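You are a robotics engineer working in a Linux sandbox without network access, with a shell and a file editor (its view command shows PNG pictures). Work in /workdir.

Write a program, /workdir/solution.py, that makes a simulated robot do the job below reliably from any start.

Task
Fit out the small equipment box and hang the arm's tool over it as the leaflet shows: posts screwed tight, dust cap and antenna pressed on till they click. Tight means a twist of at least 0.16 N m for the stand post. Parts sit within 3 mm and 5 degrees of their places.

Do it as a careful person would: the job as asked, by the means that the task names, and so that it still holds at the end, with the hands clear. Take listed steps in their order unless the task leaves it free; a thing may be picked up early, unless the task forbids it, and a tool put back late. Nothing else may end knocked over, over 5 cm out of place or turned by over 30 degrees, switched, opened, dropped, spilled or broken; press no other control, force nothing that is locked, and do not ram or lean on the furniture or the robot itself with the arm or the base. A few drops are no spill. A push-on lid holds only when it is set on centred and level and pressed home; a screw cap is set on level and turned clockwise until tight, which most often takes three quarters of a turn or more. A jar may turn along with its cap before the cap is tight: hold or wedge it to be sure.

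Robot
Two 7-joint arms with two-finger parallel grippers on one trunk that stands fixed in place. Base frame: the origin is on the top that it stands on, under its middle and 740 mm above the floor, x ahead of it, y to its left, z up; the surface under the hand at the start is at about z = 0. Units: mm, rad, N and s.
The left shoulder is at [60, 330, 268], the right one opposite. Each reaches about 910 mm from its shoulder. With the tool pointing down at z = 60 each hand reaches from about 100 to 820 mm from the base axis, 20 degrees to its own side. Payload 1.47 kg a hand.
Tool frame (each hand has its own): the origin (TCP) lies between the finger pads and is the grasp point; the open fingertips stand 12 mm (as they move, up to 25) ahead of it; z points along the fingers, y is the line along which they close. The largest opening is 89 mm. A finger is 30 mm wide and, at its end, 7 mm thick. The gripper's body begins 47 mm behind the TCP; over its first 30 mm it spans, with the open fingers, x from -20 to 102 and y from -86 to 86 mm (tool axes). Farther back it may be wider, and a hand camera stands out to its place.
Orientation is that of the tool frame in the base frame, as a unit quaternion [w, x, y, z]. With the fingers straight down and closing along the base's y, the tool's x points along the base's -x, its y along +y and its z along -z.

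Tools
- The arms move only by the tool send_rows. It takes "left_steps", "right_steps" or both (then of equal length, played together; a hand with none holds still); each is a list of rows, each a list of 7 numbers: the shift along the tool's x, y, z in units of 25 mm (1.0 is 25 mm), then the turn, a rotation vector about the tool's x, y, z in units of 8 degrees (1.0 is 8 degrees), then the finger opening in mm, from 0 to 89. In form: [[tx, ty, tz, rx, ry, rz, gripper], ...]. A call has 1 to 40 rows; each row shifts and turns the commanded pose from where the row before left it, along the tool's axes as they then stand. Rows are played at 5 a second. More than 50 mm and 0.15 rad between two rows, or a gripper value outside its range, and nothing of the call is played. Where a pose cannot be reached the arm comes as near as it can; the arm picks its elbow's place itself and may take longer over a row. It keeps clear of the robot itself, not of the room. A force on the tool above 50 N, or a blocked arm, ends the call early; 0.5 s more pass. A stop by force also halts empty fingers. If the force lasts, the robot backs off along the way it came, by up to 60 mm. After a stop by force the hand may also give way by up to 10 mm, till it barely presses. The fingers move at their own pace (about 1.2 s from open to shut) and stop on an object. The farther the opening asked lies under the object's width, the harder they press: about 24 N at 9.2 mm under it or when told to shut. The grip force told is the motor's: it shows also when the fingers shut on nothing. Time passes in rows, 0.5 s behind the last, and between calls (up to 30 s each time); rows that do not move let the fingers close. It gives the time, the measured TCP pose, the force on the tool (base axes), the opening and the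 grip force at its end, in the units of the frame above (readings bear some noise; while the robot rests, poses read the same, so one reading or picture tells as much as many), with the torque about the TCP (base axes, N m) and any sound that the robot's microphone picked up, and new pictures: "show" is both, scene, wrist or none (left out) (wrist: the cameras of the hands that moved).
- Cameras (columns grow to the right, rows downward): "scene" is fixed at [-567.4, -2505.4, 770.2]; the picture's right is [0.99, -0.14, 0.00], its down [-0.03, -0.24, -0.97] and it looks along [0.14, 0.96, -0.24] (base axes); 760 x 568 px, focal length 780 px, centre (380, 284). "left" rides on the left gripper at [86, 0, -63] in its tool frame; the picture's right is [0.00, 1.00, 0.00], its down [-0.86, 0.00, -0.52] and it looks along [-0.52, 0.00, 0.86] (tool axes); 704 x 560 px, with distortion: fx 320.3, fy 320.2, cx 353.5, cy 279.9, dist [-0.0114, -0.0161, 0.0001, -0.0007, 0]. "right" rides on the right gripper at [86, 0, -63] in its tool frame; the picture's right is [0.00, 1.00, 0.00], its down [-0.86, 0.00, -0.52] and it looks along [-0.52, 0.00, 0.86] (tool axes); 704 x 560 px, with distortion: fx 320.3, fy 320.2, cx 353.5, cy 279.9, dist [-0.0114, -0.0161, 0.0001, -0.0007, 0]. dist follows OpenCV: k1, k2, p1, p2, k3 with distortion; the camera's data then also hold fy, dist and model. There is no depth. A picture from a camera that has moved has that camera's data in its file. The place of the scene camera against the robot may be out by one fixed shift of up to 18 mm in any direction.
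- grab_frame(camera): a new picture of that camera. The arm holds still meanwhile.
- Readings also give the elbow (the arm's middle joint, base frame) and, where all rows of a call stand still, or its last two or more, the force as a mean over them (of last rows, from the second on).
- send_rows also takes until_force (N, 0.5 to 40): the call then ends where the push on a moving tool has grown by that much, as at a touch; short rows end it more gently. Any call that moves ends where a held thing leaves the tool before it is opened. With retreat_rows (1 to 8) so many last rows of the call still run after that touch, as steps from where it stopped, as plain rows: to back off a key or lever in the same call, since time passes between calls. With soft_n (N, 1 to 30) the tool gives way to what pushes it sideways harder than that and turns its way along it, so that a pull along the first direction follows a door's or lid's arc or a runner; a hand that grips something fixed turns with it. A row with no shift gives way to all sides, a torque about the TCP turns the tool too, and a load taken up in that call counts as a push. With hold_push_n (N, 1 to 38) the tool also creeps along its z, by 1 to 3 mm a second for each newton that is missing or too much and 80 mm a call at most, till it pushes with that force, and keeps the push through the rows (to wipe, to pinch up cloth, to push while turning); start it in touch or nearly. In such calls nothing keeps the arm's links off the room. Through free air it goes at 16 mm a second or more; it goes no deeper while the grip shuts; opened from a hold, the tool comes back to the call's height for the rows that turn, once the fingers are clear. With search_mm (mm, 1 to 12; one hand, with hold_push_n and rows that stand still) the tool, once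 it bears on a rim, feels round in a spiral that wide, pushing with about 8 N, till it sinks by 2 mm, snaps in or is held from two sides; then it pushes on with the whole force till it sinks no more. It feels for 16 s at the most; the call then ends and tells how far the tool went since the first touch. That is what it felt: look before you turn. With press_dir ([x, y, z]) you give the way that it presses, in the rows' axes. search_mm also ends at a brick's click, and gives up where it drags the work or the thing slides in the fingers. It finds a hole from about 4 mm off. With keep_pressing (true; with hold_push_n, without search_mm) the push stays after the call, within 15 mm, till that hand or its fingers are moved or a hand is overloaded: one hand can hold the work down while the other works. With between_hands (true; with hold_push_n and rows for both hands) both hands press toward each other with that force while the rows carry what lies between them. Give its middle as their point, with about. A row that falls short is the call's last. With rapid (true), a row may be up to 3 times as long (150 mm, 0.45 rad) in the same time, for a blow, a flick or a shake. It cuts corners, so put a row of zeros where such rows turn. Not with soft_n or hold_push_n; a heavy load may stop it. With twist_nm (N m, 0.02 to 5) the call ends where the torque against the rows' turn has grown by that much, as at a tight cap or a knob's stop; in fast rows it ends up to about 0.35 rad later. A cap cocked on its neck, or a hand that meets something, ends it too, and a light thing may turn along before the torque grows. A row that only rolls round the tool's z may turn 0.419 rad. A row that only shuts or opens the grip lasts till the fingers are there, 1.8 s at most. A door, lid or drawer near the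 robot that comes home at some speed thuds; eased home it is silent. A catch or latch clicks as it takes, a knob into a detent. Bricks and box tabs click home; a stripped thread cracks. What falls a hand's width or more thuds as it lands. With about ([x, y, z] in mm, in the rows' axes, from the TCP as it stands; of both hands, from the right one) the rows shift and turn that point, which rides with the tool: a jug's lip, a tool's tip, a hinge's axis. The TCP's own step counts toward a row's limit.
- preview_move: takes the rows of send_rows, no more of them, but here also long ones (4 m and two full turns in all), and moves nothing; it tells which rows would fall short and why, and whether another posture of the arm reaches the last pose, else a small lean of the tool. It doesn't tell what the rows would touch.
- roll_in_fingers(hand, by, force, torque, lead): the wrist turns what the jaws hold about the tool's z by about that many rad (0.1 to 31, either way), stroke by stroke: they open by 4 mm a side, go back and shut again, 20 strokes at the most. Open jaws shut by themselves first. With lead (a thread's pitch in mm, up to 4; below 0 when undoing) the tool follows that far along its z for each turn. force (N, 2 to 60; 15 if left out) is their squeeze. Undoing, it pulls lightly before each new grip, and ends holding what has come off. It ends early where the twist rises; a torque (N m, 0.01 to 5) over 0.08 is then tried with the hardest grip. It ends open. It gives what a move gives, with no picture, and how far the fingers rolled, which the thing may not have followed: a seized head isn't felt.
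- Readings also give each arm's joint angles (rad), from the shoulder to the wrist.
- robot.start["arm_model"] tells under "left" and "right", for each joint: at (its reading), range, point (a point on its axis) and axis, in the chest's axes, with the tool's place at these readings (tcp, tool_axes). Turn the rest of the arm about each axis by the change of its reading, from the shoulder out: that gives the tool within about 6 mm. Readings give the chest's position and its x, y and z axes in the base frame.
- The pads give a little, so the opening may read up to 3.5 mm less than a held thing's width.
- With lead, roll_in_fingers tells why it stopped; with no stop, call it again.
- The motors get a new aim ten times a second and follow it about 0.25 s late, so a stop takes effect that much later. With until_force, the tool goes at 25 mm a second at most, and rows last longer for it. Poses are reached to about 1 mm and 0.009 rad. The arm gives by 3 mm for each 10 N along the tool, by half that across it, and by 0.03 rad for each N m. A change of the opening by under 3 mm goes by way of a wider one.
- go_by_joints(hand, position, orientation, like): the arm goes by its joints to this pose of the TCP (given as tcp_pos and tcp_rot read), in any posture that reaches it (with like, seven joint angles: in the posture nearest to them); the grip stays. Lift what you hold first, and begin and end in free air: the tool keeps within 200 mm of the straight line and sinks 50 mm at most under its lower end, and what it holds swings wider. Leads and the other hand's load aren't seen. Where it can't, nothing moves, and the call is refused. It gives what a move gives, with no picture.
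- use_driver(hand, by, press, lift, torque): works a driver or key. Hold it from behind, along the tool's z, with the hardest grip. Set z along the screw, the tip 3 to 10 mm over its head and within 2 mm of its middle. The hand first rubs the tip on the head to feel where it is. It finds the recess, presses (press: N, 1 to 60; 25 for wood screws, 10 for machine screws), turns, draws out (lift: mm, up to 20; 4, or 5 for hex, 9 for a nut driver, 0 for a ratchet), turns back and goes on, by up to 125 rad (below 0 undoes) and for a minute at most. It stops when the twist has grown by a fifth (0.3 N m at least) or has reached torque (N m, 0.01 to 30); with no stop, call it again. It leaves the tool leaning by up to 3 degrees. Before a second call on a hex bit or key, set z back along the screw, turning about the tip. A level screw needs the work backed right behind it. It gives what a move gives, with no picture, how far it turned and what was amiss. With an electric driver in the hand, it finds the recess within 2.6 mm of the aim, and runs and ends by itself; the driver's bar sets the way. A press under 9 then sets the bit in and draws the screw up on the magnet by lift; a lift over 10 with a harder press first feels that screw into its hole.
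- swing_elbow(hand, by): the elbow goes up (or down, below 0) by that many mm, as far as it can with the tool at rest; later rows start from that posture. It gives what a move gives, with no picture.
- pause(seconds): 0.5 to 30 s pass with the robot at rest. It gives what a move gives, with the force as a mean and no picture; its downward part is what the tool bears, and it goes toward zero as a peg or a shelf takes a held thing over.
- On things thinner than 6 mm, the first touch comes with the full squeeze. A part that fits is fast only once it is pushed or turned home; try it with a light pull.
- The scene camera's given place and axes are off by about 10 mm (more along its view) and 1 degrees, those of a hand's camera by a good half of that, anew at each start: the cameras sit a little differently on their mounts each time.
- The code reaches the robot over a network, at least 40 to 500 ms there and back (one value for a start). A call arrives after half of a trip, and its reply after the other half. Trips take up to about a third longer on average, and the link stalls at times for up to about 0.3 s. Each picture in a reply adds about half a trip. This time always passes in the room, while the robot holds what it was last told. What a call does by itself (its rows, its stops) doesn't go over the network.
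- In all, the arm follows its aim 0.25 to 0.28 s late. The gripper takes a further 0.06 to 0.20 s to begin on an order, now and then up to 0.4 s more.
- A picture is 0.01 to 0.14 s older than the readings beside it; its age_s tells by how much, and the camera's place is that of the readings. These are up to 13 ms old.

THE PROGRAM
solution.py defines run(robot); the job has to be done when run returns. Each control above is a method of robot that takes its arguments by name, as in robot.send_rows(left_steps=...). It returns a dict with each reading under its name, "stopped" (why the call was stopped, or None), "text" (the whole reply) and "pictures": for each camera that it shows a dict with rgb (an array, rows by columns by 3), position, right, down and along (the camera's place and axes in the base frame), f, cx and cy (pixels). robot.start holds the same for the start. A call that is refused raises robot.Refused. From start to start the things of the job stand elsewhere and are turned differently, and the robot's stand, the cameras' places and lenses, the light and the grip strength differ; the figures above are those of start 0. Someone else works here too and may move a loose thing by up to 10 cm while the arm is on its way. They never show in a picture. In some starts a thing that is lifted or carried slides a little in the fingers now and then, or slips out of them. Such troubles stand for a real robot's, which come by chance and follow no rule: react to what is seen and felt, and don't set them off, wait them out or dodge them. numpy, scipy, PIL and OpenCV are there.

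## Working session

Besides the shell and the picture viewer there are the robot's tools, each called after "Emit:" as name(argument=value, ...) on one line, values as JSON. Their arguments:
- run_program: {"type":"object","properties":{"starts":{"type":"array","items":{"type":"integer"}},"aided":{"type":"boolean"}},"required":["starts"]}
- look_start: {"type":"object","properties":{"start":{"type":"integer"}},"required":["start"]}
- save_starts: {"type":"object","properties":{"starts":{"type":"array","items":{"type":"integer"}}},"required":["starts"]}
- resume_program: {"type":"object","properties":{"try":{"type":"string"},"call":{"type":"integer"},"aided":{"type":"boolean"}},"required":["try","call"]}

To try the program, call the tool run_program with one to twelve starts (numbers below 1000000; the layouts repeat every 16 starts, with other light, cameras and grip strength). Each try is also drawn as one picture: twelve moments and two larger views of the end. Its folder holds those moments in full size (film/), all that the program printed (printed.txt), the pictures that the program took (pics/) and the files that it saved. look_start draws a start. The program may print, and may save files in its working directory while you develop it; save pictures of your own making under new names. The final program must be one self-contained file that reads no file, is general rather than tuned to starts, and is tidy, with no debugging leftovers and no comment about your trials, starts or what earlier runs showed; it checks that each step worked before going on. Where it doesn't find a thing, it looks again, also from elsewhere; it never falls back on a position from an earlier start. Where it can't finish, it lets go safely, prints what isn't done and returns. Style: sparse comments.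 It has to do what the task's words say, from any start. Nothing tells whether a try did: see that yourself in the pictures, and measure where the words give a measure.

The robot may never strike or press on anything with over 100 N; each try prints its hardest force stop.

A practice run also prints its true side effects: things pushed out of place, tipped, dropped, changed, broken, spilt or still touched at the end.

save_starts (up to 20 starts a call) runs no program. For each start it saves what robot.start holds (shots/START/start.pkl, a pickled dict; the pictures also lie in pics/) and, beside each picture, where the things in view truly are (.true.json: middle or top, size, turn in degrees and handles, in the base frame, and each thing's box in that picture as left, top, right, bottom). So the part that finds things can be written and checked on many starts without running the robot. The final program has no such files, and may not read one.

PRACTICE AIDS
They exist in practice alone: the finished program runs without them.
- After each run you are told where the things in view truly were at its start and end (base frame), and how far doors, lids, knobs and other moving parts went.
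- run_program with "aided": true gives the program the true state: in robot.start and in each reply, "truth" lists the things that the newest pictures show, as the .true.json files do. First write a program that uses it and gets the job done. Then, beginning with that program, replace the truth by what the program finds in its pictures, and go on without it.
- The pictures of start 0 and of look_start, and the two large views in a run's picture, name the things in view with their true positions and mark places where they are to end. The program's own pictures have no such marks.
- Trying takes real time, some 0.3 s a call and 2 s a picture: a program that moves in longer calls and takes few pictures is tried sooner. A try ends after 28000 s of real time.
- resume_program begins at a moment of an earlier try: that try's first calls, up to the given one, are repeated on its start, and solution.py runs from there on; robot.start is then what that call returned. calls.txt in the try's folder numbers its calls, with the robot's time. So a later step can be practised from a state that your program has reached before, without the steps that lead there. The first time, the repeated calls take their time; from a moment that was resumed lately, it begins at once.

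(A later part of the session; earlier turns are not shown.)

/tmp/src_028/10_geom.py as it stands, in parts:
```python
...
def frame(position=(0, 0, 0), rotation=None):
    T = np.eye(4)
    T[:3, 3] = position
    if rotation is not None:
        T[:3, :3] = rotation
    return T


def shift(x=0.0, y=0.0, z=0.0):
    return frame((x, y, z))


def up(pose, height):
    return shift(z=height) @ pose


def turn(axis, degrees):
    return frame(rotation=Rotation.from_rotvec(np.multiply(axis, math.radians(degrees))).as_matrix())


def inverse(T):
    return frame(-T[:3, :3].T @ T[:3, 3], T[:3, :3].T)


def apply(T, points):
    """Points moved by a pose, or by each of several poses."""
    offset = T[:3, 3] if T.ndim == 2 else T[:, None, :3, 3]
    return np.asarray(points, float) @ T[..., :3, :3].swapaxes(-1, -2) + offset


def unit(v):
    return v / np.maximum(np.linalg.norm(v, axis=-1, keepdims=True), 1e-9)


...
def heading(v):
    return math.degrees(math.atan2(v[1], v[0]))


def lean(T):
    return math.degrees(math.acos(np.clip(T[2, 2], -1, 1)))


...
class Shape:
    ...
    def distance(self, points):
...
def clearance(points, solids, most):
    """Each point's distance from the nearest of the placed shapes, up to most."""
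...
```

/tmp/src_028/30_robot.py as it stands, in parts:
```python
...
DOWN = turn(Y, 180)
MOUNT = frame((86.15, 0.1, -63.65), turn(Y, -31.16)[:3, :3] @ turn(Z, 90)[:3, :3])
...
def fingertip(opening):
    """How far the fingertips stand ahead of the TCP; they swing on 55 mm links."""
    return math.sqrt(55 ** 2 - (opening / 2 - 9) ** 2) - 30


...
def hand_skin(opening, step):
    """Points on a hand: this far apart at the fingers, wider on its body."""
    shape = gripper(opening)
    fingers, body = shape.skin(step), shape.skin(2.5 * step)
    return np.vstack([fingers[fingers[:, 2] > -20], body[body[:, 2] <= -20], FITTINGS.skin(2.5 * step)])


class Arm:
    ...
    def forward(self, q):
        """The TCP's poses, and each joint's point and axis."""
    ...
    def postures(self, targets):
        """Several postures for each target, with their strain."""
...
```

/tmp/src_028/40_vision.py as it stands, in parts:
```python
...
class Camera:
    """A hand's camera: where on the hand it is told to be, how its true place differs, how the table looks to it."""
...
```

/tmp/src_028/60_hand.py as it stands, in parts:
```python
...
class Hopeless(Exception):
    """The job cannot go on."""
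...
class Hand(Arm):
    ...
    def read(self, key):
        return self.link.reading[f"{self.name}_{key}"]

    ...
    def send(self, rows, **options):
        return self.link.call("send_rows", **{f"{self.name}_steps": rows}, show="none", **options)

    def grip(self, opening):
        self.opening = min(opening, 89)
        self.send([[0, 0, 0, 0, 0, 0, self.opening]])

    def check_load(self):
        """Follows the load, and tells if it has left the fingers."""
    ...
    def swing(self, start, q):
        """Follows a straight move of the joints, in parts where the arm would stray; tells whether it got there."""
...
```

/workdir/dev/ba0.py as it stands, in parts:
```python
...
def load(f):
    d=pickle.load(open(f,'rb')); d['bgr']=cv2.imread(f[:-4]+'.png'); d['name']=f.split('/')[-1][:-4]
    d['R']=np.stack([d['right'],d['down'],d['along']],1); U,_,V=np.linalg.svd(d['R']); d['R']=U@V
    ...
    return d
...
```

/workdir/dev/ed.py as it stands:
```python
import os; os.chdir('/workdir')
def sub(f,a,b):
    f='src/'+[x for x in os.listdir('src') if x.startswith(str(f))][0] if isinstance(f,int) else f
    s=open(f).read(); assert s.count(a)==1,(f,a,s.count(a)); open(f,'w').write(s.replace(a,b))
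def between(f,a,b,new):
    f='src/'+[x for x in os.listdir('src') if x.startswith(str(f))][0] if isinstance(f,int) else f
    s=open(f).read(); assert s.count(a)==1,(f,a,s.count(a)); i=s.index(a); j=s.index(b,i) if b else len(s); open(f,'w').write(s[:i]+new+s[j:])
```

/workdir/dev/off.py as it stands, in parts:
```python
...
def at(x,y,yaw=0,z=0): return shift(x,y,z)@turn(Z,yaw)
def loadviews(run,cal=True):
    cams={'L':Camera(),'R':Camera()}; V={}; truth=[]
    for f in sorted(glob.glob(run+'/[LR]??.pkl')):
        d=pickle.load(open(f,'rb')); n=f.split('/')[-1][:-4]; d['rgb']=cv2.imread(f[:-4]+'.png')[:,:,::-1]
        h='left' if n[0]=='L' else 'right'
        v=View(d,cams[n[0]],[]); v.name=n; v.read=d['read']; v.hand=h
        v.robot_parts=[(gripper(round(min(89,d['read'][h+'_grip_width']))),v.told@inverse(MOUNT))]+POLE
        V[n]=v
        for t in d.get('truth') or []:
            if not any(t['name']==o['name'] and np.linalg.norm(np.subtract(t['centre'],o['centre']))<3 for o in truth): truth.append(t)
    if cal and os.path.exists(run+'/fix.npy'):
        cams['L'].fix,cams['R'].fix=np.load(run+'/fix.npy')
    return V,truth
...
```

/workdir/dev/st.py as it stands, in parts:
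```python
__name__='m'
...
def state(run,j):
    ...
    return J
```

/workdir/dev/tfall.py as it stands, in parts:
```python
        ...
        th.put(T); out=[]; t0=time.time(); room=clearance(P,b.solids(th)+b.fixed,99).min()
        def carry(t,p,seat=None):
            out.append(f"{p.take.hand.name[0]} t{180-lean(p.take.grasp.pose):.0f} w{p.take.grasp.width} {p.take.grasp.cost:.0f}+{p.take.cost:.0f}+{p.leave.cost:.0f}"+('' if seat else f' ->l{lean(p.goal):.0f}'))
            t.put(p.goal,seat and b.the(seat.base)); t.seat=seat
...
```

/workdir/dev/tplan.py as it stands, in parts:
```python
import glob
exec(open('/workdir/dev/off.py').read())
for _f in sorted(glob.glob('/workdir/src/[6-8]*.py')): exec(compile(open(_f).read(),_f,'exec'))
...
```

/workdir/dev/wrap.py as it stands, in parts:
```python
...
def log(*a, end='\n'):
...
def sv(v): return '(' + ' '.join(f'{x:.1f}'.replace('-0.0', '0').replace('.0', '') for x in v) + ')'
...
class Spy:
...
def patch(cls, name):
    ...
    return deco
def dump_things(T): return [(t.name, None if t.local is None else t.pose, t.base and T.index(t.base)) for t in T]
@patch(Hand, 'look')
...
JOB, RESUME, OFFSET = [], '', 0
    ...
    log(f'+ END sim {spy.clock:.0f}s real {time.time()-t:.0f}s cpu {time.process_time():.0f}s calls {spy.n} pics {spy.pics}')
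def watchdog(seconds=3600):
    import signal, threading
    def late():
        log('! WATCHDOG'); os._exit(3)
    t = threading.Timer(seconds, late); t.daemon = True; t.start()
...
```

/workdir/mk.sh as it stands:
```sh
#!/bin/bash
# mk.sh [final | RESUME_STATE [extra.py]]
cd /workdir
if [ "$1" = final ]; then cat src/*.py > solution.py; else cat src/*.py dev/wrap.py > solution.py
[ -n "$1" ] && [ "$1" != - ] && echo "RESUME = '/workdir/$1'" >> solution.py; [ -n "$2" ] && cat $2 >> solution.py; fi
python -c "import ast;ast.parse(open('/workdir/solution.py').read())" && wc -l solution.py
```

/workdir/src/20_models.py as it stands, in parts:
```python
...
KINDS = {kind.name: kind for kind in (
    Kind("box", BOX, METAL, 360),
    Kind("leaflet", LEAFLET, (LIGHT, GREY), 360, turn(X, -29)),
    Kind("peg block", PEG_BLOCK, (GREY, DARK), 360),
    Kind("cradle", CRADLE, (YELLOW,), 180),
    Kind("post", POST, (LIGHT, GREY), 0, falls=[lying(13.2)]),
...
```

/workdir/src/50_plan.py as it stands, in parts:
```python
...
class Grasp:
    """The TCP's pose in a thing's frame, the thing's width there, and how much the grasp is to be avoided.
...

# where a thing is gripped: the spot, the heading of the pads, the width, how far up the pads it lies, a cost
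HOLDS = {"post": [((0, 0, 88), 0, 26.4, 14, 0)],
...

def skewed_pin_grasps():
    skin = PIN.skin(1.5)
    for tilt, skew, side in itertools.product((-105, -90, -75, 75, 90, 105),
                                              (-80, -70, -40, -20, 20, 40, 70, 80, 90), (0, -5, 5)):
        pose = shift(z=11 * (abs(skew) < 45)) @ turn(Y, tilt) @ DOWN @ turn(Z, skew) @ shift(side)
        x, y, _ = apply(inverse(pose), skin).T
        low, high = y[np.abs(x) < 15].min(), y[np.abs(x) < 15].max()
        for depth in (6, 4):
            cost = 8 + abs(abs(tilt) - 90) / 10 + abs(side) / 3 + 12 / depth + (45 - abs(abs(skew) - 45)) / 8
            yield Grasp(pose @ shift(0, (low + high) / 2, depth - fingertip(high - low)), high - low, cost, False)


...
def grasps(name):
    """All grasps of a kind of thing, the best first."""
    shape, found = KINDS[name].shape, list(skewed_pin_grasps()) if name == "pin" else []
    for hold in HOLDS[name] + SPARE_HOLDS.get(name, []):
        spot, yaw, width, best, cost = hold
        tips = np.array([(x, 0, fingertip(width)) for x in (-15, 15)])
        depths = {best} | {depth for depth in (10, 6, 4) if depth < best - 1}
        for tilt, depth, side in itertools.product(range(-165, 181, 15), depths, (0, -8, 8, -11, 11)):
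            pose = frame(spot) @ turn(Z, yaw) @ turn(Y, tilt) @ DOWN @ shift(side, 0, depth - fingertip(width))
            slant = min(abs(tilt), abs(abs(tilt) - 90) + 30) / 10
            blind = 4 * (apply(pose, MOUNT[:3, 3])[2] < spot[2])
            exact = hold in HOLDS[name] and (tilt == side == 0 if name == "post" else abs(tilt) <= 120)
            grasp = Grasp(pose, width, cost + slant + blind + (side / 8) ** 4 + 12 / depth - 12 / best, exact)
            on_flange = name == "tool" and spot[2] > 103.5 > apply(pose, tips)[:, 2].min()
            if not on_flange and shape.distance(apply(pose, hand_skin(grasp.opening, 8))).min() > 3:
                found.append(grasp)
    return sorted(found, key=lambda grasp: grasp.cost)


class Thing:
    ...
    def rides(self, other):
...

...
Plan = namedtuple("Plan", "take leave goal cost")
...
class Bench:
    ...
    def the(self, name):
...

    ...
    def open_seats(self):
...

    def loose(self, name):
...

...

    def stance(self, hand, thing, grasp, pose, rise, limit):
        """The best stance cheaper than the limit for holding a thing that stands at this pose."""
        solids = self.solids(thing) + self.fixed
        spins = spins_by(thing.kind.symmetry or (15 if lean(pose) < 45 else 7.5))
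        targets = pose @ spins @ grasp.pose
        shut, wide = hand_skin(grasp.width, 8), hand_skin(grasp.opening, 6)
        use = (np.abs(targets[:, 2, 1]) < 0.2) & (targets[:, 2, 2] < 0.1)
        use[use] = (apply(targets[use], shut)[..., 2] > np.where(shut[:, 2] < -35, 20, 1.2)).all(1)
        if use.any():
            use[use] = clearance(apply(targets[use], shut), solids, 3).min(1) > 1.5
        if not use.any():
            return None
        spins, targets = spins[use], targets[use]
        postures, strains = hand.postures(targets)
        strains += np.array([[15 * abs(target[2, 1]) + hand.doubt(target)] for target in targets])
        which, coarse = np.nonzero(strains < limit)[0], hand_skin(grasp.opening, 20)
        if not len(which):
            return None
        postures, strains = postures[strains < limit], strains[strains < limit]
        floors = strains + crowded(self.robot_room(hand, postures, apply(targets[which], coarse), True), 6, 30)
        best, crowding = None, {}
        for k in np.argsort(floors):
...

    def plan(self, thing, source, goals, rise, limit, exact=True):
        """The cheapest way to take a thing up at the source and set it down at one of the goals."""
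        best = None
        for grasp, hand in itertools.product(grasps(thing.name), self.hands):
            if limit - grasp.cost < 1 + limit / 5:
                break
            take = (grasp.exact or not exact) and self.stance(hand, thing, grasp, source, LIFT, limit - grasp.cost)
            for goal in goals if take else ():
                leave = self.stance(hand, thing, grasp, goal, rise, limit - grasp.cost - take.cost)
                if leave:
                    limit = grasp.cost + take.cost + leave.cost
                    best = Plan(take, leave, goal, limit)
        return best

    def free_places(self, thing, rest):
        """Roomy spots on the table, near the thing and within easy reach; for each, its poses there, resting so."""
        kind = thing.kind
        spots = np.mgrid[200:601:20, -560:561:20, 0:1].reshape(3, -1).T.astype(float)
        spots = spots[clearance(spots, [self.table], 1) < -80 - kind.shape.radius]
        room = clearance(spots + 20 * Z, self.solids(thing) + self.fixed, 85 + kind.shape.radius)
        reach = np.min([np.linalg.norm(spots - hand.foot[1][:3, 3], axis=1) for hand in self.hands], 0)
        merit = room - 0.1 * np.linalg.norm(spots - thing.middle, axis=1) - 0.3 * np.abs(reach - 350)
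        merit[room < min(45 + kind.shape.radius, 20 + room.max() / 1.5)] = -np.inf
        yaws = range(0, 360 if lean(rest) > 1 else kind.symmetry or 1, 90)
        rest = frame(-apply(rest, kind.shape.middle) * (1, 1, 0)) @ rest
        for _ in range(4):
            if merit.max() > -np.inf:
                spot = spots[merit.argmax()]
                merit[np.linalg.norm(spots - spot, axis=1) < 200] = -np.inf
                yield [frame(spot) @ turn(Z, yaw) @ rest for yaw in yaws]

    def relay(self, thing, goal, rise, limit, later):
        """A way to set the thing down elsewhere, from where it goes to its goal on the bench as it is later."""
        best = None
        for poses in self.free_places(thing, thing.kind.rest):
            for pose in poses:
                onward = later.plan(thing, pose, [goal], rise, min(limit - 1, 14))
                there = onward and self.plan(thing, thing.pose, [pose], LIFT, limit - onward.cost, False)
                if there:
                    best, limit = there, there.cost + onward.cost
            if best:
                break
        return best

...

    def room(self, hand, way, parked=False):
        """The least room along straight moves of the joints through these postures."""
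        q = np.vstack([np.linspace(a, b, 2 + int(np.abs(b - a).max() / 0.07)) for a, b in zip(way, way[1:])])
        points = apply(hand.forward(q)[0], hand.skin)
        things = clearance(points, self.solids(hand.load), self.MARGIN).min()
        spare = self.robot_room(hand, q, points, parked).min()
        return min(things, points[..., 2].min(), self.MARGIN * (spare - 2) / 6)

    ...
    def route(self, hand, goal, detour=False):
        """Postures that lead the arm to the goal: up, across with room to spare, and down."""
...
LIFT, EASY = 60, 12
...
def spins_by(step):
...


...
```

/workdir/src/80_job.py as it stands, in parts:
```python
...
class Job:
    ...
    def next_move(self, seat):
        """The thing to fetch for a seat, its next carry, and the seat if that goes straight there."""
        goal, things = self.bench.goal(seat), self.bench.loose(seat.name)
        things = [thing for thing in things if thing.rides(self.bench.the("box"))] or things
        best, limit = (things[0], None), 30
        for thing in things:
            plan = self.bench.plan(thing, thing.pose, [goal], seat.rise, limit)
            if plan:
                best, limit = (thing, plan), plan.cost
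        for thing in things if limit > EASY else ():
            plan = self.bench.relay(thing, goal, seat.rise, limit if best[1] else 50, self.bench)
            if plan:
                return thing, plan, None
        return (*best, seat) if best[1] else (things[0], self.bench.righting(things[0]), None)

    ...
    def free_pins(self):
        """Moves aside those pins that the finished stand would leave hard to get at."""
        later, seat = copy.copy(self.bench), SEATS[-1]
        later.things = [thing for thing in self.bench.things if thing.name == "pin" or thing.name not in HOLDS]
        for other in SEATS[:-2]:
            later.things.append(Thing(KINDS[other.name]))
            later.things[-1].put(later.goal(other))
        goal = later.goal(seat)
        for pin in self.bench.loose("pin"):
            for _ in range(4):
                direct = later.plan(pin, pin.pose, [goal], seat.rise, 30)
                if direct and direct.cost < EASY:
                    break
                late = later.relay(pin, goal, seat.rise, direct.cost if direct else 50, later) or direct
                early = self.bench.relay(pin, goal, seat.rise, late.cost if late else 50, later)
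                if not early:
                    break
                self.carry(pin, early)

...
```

```bash
cd /workdir; export OMP_NUM_THREADS=1 OPENBLAS_NUM_THREADS=1; cat > /tmp/e.py <<'E'
exec(open('/workdir/dev/ed.py').read())
between(50,'# where a thing is gripped','def skewed_pin_grasps','''# where a thing is gripped: the spot, the line between the pads, the width, how far up the pads it lies, a cost
HOLDS = {"post": [((0, 0, 88), Y, 26.4, 14, 0)],
         "antenna": [((0, 0, 70), Y, 10.3, 16, 0), ((0, 0, 30), Y, 15.4, 6, 4)],
         "cap": [((0, 0, 11), Y, 25, 8, 0), ((0, 0, 15), Y, 25, 4, 4)],
         "round nest": [((0, 0, 20), Y, 50, 13, 0)],
         "oblong nest": [((0, 0, 20), Y, 44.6, 13, 0), ((0, 0, 20), X, 76.6, 13, 2)],
         "bridge": [((0, 0, 7), Y, 55.7, 4.5, 0), ((40, 0, 7), Y, 55.7, 4.5, 3), ((-40, 0, 7), Y, 55.7, 4.5, 3),
                    ((66, 0, 7), X, 74, 4.5, 4), ((-66, 0, 7), X, 74, 4.5, 4)],
         "tool": [((0, 0, 116), apply(turn(Z, yaw), Y), 43.2, 12, 0) for yaw in range(0, 180, 30)],
         "pin": [((0, 0, 11), Y, 16, 6, 0)]}
# more such places, which serve only to move a fallen thing or turn it over
SPARE_HOLDS = {"post": [((0, 0, 58), Y, 26, 10, 1), ((0, 0, 15), Y, 26, 10, 8)],
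               "antenna": [((0, 0, 10), Y, 15.4, 4, 8), ((0, 0, 88), Y, 9.5, 3, 10)],
               "cap": [((0, 0, 4), Y, 25, 4, 4), ((0, 0, 10), Z, 20, 6, 4)],
               "round nest": [((0, 0, 27), Z, 54, 10, 6)],
               "oblong nest": [((22, 0, 27), Z, 54, 10, 8)],
               "tool": [((0, 0, 74), Y, 33.6, 12, 3), ((0, 0, 74), X, 55.4, 12, 3)],
               "pin": [((0, 0, -10), Y, 5.6, 4, 8), ((0, 0, 4), Y, 16, 4, 8)]}


''')
between(50,'    for hold in HOLDS[name] + SPARE','    return sorted(found','''    for k, (spot, across, width, best, cost) in enumerate(HOLDS[name] + SPARE_HOLDS.get(name, [])):
        axes = turn(X, 90) if across[2] else turn(Z, heading(across) - 90)
        tips = np.array([(x, 0, fingertip(width)) for x in (-15, 15)])
        depths = {best} | {depth for depth in (10, 6, 4) if depth < best - 1}
        tilts = (0,) if across[2] and not KINDS[name].symmetry else range(-165, 181, 15)
        for tilt, depth, side in itertools.product(tilts, depths, (0, -8, 8, -11, 11)):
            pose = frame(spot) @ axes @ turn(Y, tilt) @ DOWN @ shift(side, 0, depth - fingertip(width))
            slant = min(abs(tilt), abs(abs(tilt) - 90) + 30) / 10
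            blind = 4 * (apply(pose, MOUNT[:3, 3])[2] < spot[2] - 1)
            exact = k < len(HOLDS[name]) and (tilt == side == 0 if name == "post" else abs(tilt) <= 120)
            grasp = Grasp(pose, width, cost + slant + blind + (side / 8) ** 4 + 12 / depth - 12 / best, exact)
            on_flange = name == "tool" and spot[2] > 103.5 > apply(pose, tips)[:, 2].min()
            if not on_flange and shape.distance(apply(pose, hand_skin(grasp.opening, 8))).min() > 3:
                found.append(grasp)
''')
between(50,'    def stance(self','        postures, strains = hand.postures(targets)','''    def spins(self, thing, grasp, pose):
        """The turns of a thing about its axis, at this pose, that leave room for a hand that holds it so."""
        spins = spins_by(thing.kind.symmetry or (15 if lean(pose) < 45 else 7.5))
        targets, skin = pose @ spins @ grasp.pose, hand_skin(grasp.width, 8)
        use = (np.abs(targets[:, 2, 1]) < (0.2 if thing.name == "pin" else 0.45)) & (targets[:, 2, 2] < 0.1)
        use[use] = (apply(targets[use], skin)[..., 2] > np.where(skin[:, 2] < -35, 20, 1.2)).all(1)
        if use.any():
            use[use] = clearance(apply(targets[use], skin), self.solids(thing) + self.fixed, 3).min(1) > 1.5
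        return spins[use]

    def stance(self, hand, thing, grasp, pose, rise, limit):
        """The best stance cheaper than the limit for holding a thing that stands at this pose."""
        solids, spins = self.solids(thing) + self.fixed, self.spins(thing, grasp, pose)
        if not len(spins):
            return None
        targets = pose @ spins @ grasp.pose
        shut, wide = hand_skin(grasp.width, 8), hand_skin(grasp.opening, 6)
''')
between(50,'    def plan(self, thing, source','    def free_places(','''    def plan(self, thing, source, goals, rise, limit, exact=True):
        """The cheapest way to take a thing up at the source and set it down at one of the goals (pose, cost)."""
        best = None
        for grasp in grasps(thing.name) if goals else ():
            if limit - grasp.cost - min(cost for _, cost in goals) < 1 + limit / 5:
                break
            if exact and not grasp.exact or not len(self.spins(thing, grasp, source)):
                continue
            roomy = [goal for goal in goals if len(self.spins(thing, grasp, goal[0]))]
            for hand in self.hands if roomy else ():
                take = self.stance(hand, thing, grasp, source, LIFT, limit - grasp.cost)
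                for goal, cost in roomy if take else ():
                    cost += grasp.cost + take.cost
                    leave = cost < limit and self.stance(hand, thing, grasp, goal, rise, limit - cost)
                    if leave:
                        limit = cost + leave.cost
                        best = Plan(take, leave, goal, limit)
        return best

    def direct(self, thing, source, seat, limit):
        return self.plan(thing, source, [(self.goal(seat), 0)], seat.rise, limit)

''')
between(50,'    def relay(self','    def room(self, hand, way','''    def relay(self, thing, seat, limit, later):
        """A way to set the thing down elsewhere, from where it goes to its seat on the bench as it is later."""
        for poses in self.free_places(thing, thing.kind.rest):
            onward = [(pose, later.direct(thing, pose, seat, min(limit - 1, 14))) for pose in poses]
            plan = self.plan(thing, thing.pose, [(pose, way.cost) for pose, way in onward if way], LIFT, limit, False)
            if plan:
                return plan
        return None

    def landings(self, thing):
        """Free places for a thing, spot by spot and the most upright first, and how far it may drop into them."""
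        rests = sorted((rest for rest in (thing.kind.rest, *thing.kind.falls) if lean(rest) < 100), key=lean)
        for drop, rest in itertools.product((0, 6), rests):
            if lean(rest) > 45 or not drop:
                yield from ((poses, drop) for poses in self.free_places(thing, rest))

    def righting(self, thing, seat):
        """A way to set a fallen thing down in the open, on its side if need be, from where it can be taken further."""
        def onward(pose):
            stands = [(frame(pose[:3, 3] * (1, 1, 0)) @ turn(Z, yaw), 4) for yaw in range(0, 180, 45)]
            stands = stands if lean(pose) > 45 > lean(thing.kind.rest) else []
            return self.direct(thing, pose, seat, 20) or self.plan(thing, pose, stands, LIFT, 24, False)

        for poses, drop in self.landings(thing):
            if self.plan(thing, thing.pose, [(up(pose, drop), 0) for pose in poses], LIFT, 60, False):
                ways = [(up(pose, drop), onward(pose)) for pose in poses]
                plan = self.plan(thing, thing.pose, [(pose, way.cost) for pose, way in ways if way], LIFT, 80, False)
                if plan:
                    return plan._replace(goal=up(plan.goal, -drop))
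        return None

''')
between(80,'''        goal, things = self.bench.goal(seat), self.bench.loose(seat.name)''','''    def carry(''','''        things = self.bench.loose(seat.name)
        things = [thing for thing in things if thing.rides(self.bench.the("box"))] or things
        best, limit = None, 30
        for thing in things:
            plan = self.bench.direct(thing, thing.pose, seat, limit)
            if plan:
                best, limit = (thing, plan, seat), plan.cost
        for thing in things if limit > EASY else ():
            plan = self.bench.relay(thing, seat, limit if best else 50, self.bench)
            if plan:
                return thing, plan, None
        return best or (things[0], self.bench.righting(things[0], seat), None)

''')
sub(80,"        goal = later.goal(seat)\n","")
sub(80,"later.plan(pin, pin.pose, [goal], seat.rise, 30)","later.direct(pin, pin.pose, seat, 30)")
sub(80,"later.relay(pin, goal, seat.rise, direct.cost","later.relay(pin, seat, direct.cost")
sub(80,"self.bench.relay(pin, goal, seat.rise, late.cost","self.bench.relay(pin, seat, late.cost")
E
python /tmp/e.py; (timeout 550 python dev/tfall.py 1 2 post round oblong > /tmp/f1.txt 2>&1 &); timeout 550 python dev/tfall.py 1 2 antenna cap tool pin > /tmp/f2.txt 2>&1; sleep 5; cat /tmp/f1.txt /tmp/f2.txt
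```

```text
post l90 43 (386,-317) room 3: !!FAIL 12s
post l90 43 (397,-398) room 50: r t90 w26 3+0+2 ->l0 | r t0 w26 0+0+0 0s
round  l90 35 (485,97) room 9: l t75 w50 6+13+4 6s
round  l90 46 (193,127) room 3: !!FAIL 26s
round  l138 46 (121,140) room 32: l t120 w50 11+14+5 ->l90 | r t60 w50 6+0+3 17s
round  l138 34 (488,319) room 9: l t105 w50 5+1+0 ->l90 | l t30 w50 3+1+1 8s
oblong l90 40 (167,-424) room 32: r t90 w54 12+6+1 ->l90 | r t30 w77 7+2+2 10s
oblong l90 35 (199,-231) room 12: r t75 w77 10+5+1 ->l90 | r t30 w77 7+1+6 15s
oblong l90 46 (276,-154) room 6: r t30 w45 5+4+2 0s
oblong l90 34 (207,35) room 19: l t90 w45 4+2+0 ->l90 | l t30 w45 4+1+2 12s
oblong l138 35 (228,-222) room 5: r t90 w77 9+6+1 ->l90 | r t30 w77 7+1+6 11s
antenn l92 43 (374,-202) room 4: !!FAIL 2s
antenn l92 43 (379,-214) room 3: !!FAIL 1s
cap l90 36 (206,168) room 55: l t90 w20 4+6+1 ->l90 | l t75 w25 7+4+5 20s
cap l90 43 (173,98) room 36: l t75 w25 7+9+6 5s
cap l180 48 (520,161) room 32: l t120 w25 15+1+0 ->l90 | l t30 w25 4+1+1 15s
cap l180 36 (247,45) room 11: l t120 w25 15+14+4 ->l90 | l t75 w25 7+7+5 31s
tool l82 34 (201,187) room 60: l t60 w43 7+3+1 1s
tool l82 47 (307,325) room 5: l t75 w43 6+0+2 0s
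tool l66 35 (164,165) room 40: l t45 w43 6+4+1 0s
tool l66 36 (194,133) room 57: l t90 w34 6+4+0 ->l66 | l t15 w43 2+2+0 5s
tool l180 35 (210,107) room 52: l t135 w34 11+1+1 ->l66 | l t45 w43 6+0+1 3s
tool l180 34 (138,189) room 42: l t135 w34 11+0+1 ->l66 | l t15 w43 4+2+0 1s
pin l180 54 (364,-362) room 17: r t150 w6 25+0+1 ->l90 | r t90 w16 4+1+3 11s
pin l180 47 (167,-50) room 95: r t150 w6 25+0+1 ->l90 | r t90 w16 4+0+2 20s
```

```bash
cd /workdir; export OMP_NUM_THREADS=1 OPENBLAS_NUM_THREADS=1; sleep 60; tail -2 /tmp/f1.txt; cat > dev/x_drop.py <<'E'

# ======== drop injection (development only)
DROP_P = 0.55
class Inj: rs = None; armed = None; seen = set(); seat = None
@patch(Job, 'take')
def _(old, self, thing, stance):
    if Inj.rs is None: Inj.rs = np.random.default_rng(int(abs(self.link.robot.start['left_tcp_pos'][0]) * 1000 + self.hands[0].camera.fix[0, 3] * 1e3) % 2 ** 31)
    Inj.armed = None
    old(self, thing, stance)
    if id(thing) not in Inj.seen:
        Inj.seen.add(id(thing))
        if Inj.rs.random() < DROP_P: Inj.armed = stance.hand
@patch(Bench, 'follow')
def _(old, self, hand, q):
    if Inj.armed is not hand or not hand.load: return old(self, hand, q)
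    Inj.armed, rs = None, Inj.rs
    way = self.route(hand, q)
    if not way: return old(self, hand, q)
    pts = [(k, a + s * (b - a)) for k, (a, b) in enumerate(zip(way, way[1:])) for s in np.linspace(0, 1, 2 + int(np.abs(b - a).max() / .1))[:-1]]
    P = hand.forward(np.array([p for _, p in pts]))[0]; box = self.the('box'); L = apply(inverse(box.pose), P[:, :3, 3])
    ok = [i for i in range(len(pts) - 1) if abs(L[i, 0]) > 175 or abs(L[i, 1]) > 115] if rs.random() < .9 else list(range(len(pts) - 1))
    ok = [i for i in ok if P[i, 2, 3] < 340] or [0]
    i = ok[rs.integers(len(ok))]; k, via = pts[i]; sub_way = way[:k + 1] + [via]
    for a, b in zip(sub_way, sub_way[1:]):
        if np.abs(a - b).max() > .02: hand.swing(a, b)
    d = unit(P[i + 1, :3, 3] - P[i, :3, 3]) * rs.uniform(5, 12); r = np.r_[rs.normal(0, .35, 2), 0]; w = min(hand.width + 12, 89)
    rows = [[*(hand.pose[:3, :3].T @ d / 25).tolist(), *r.tolist(), w]] * 3
    log('+', f'INJECT {hand.load.name} at {sv(hand.pose[:3,3])}')
    hand.send(rows); hand.aim = hand.pose; hand.grip(0); hand.check_load()
    log('!', 'INJECT failed'); return old(self, hand, q)
@patch(Scout, 'comb')
def _(old, self):
    try: old(self)
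    except Hopeless:
        for t in [t for t in self.bench.things if t.lost]:
            tr = [x for x in JOB[0].link.robot.truth or [] if x['name'].endswith(t.name)]
            log('! GIVEUP', t.name, [(x['centre'], x['tilt']) for x in tr]); self.bench.things.remove(t)
        raise
@patch(Job, 'fit')
def _(old, self, seat):
    try:
        if not self.bench.loose(seat.name): return
        old(self, seat)
    except Hopeless as e:
        log('! SKIP', seat.name, e)
        if any(h.load for h in self.hands) or seat.name in ('post', 'bridge', 'tool') and seat.name != 'post': raise
        for t in self.bench.loose(seat.name)[:1]: t.name = 'junk ' + t.name
@patch(Job, 'inspect')
def _(old, self):
    old(self)
    if self.bench.open_seats(): raise Hopeless('skipped some')
E
sed -i 's/def watchdog(seconds=3600)/def watchdog(seconds=4500)/' dev/wrap.py; grep -n "grasps(thing\.\|HOLDS" src/[5-8]*.py | cut -c1-140
```

```text
oblong l138 35 (228,-222) room 5: r t90 w77 9+6+1 ->l90 | r t30 w77 7+1+6 11s
oblong l138 35 (188,-153) room 30: r t135 w77 11+4+3 ->l90 | r t30 w77 7+1+6 11s
src/50_plan.py:17:HOLDS = {"post": [((0, 0, 88), Y, 26.4, 14, 0)],
src/50_plan.py:27:SPARE_HOLDS = {"post": [((0, 0, 58), Y, 26, 10, 1), ((0, 0, 15), Y, 26, 10, 8)],
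src/50_plan.py:52:    for k, (spot, across, width, best, cost) in enumerate(HOLDS[name] + SPARE_HOLDS.get(name, [])):
src/50_plan.py:61:            exact = k < len(HOLDS[name]) and (tilt == side == 0 if name == "post" else abs(tilt) <= 120)
src/50_plan.py:200:        for grasp in grasps(thing.name) if goals else ():
src/70_scout.py:98:            if kind.name in HOLDS and not base.lost:
src/70_scout.py:100:        if kind.name in HOLDS and thing.local is not None and votes.patch is not BENCH:
src/80_job.py:248:        later.things = [thing for thing in self.bench.things if thing.name == "pin" or thing.name not in HOLDS]
```

```bash
cd /workdir; export OMP_NUM_THREADS=1 OPENBLAS_NUM_THREADS=1; cat > /tmp/e.py <<'E'
exec(open('/workdir/dev/ed.py').read())
sub('dev/wrap.py',"return [(t.name, None if","return [(t.kind.name, None if")
sub('dev/x_drop.py',"""    try:
        if not self.bench.loose(seat.name): return
""","""    if seat.name == 'bridge' and any(s.name == 'post' for s in self.bench.open_seats()): raise Hopeless('no posts')
    try:
        if not self.bench.loose(seat.name): return
""")
sub('dev/x_drop.py',"seat.name in ('post', 'bridge', 'tool') and seat.name != 'post'","seat.name in ('bridge', 'tool')")
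sub('dev/off.py',"def loadviews(run,cal=True):\n    cams={'L':Camera(),'R':Camera()};","def loadviews(run,cal=True):\n    cams={'L':Camera(),'R':Camera()}; cams['L'].places=cams['R'].places=[MOUNT[:3,3]];")
E
python /tmp/e.py; (timeout 560 python dev/tplan.py 0 1 2 3 4 5 6 7 > /tmp/f1.txt 2>&1 &); timeout 560 python dev/tplan.py 8 10 11 12 13 14 15 > /tmp/f2.txt 2>&1; sleep 20; cat /tmp/f1.txt /tmp/f2.txt | cut -c1-420
```

```text
0 built from 6s | oblo l t0 w77 3+7+0 r[5, 7, 3] 4s/1s | pin r t90 w16 5+4+7 r[2, 5, 3] 19s/0s | pin r t90 w16 5+9+2 r[5, 5, 3] flip 4s/0s 40s
1 pin r t90 w42 12+8+0 r[5, 9, 2] flip 12s/1s VIA | built from 13s | pin r t90 w16 5+0+7 r[2, 5, 3] 2s/0s 24s
2 built from 1s 7s
3 built from 0s | oblo r t30 w45 5+3+2 r[2, 4, 3] 3s/0s | pin r t90 w16 3+1+2 r[2, 9, 5] 21s/1s VIA | pin r t90 w16 5+3+2 r[3, 5, 3] 0s/0s 33s
4 built from 1s | pin r t90 w16 4+4+2 r[7, 8, 3] 0s/1s 10s
5 built from 8s | pin r t120 w16 11+4+1 r[2, 2, 2] 2s/0s VIA 17s
6 pin r t90 w16 5+6+0 r[3, 4, 2] 9s/0s VIA | built from 20s | oblo r t15 w45 2+6+0 r[6, 9, 2] 5s/1s VIA | pin r t90 w16 4+0+4 r[2, 8, 6] 5s/1s VIA | pin l t90 w41 14+16+1 r[6, 4, 2] 5s/0s VIA | pin r t90 w16 5+3+4 r[5, 4, 3] 0s/0s 48s
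7 built from 1s | oblo r t15 w77 4+6+1 r[4, 4, 3] flip 3s/0s | cap l t30 w25 7+4+0 r[2, 2, 3] 3s/0s 12s
8 built from 8s | oblo r t30 w77 7+2+2 r[2, 7, 3] 3s/0s | pin l t90 w16 4+1+1 r[3, 7, 3] 1s/1s | pin r t30 w16 8+5+1 r[10, 12, 2] flip 2s/3s VIA 25s
10 pin r t90 w42 12+5+0 r[3, 4, 2] 2s/0s VIA | built from 2s | oblo r t30 w45 5+2+0 r[4, 4, 2] 16s/0s VIA | pin r t90 w16 3+0+2 r[2, 6, 3] 7s/0s VIA 33s
11 pin r t90 w16 4+3+0 r[3, 4, 2] 2s/0s VIA | built from 11s | oblo r t30 w45 5+8+3 r[3, 4, 3] 15s/0s 36s
12 built from 19s | roun r t0 w50 1+3+0 r[8, 10, 3] 1s/1s | pin l t90 w16 7+8+1 r[3, 5, 3] 10s/0s | pin r t90 w41 10+4+1 r[2, 4, 2] 1s/0s VIA 37s
13 built from 1s | oblo l t0 w45 1+7+2 r[2, 7, 6] 7s/1s VIA | pin l t90 w16 5+5+1 r[7, 5, 3] 0s/0s 13s
14 built from 8s | oblo l t30 w77 7+2+1 r[3, 4, 3] 4s/0s | pin r t90 w16 4+0+3 r[3, 6, 3] 7s/0s VIA | pin r t90 w41 10+3+0 r[5, 9, 2] 1s/0s VIA 30s
15 pin r t90 w41 10+1+0 r[3, 4, 2] 11s/0s VIA | built from 12s 16s
```

```bash
cd /workdir; ./mk.sh - dev/x_drop.py
```

```text
2103 solution.py
```

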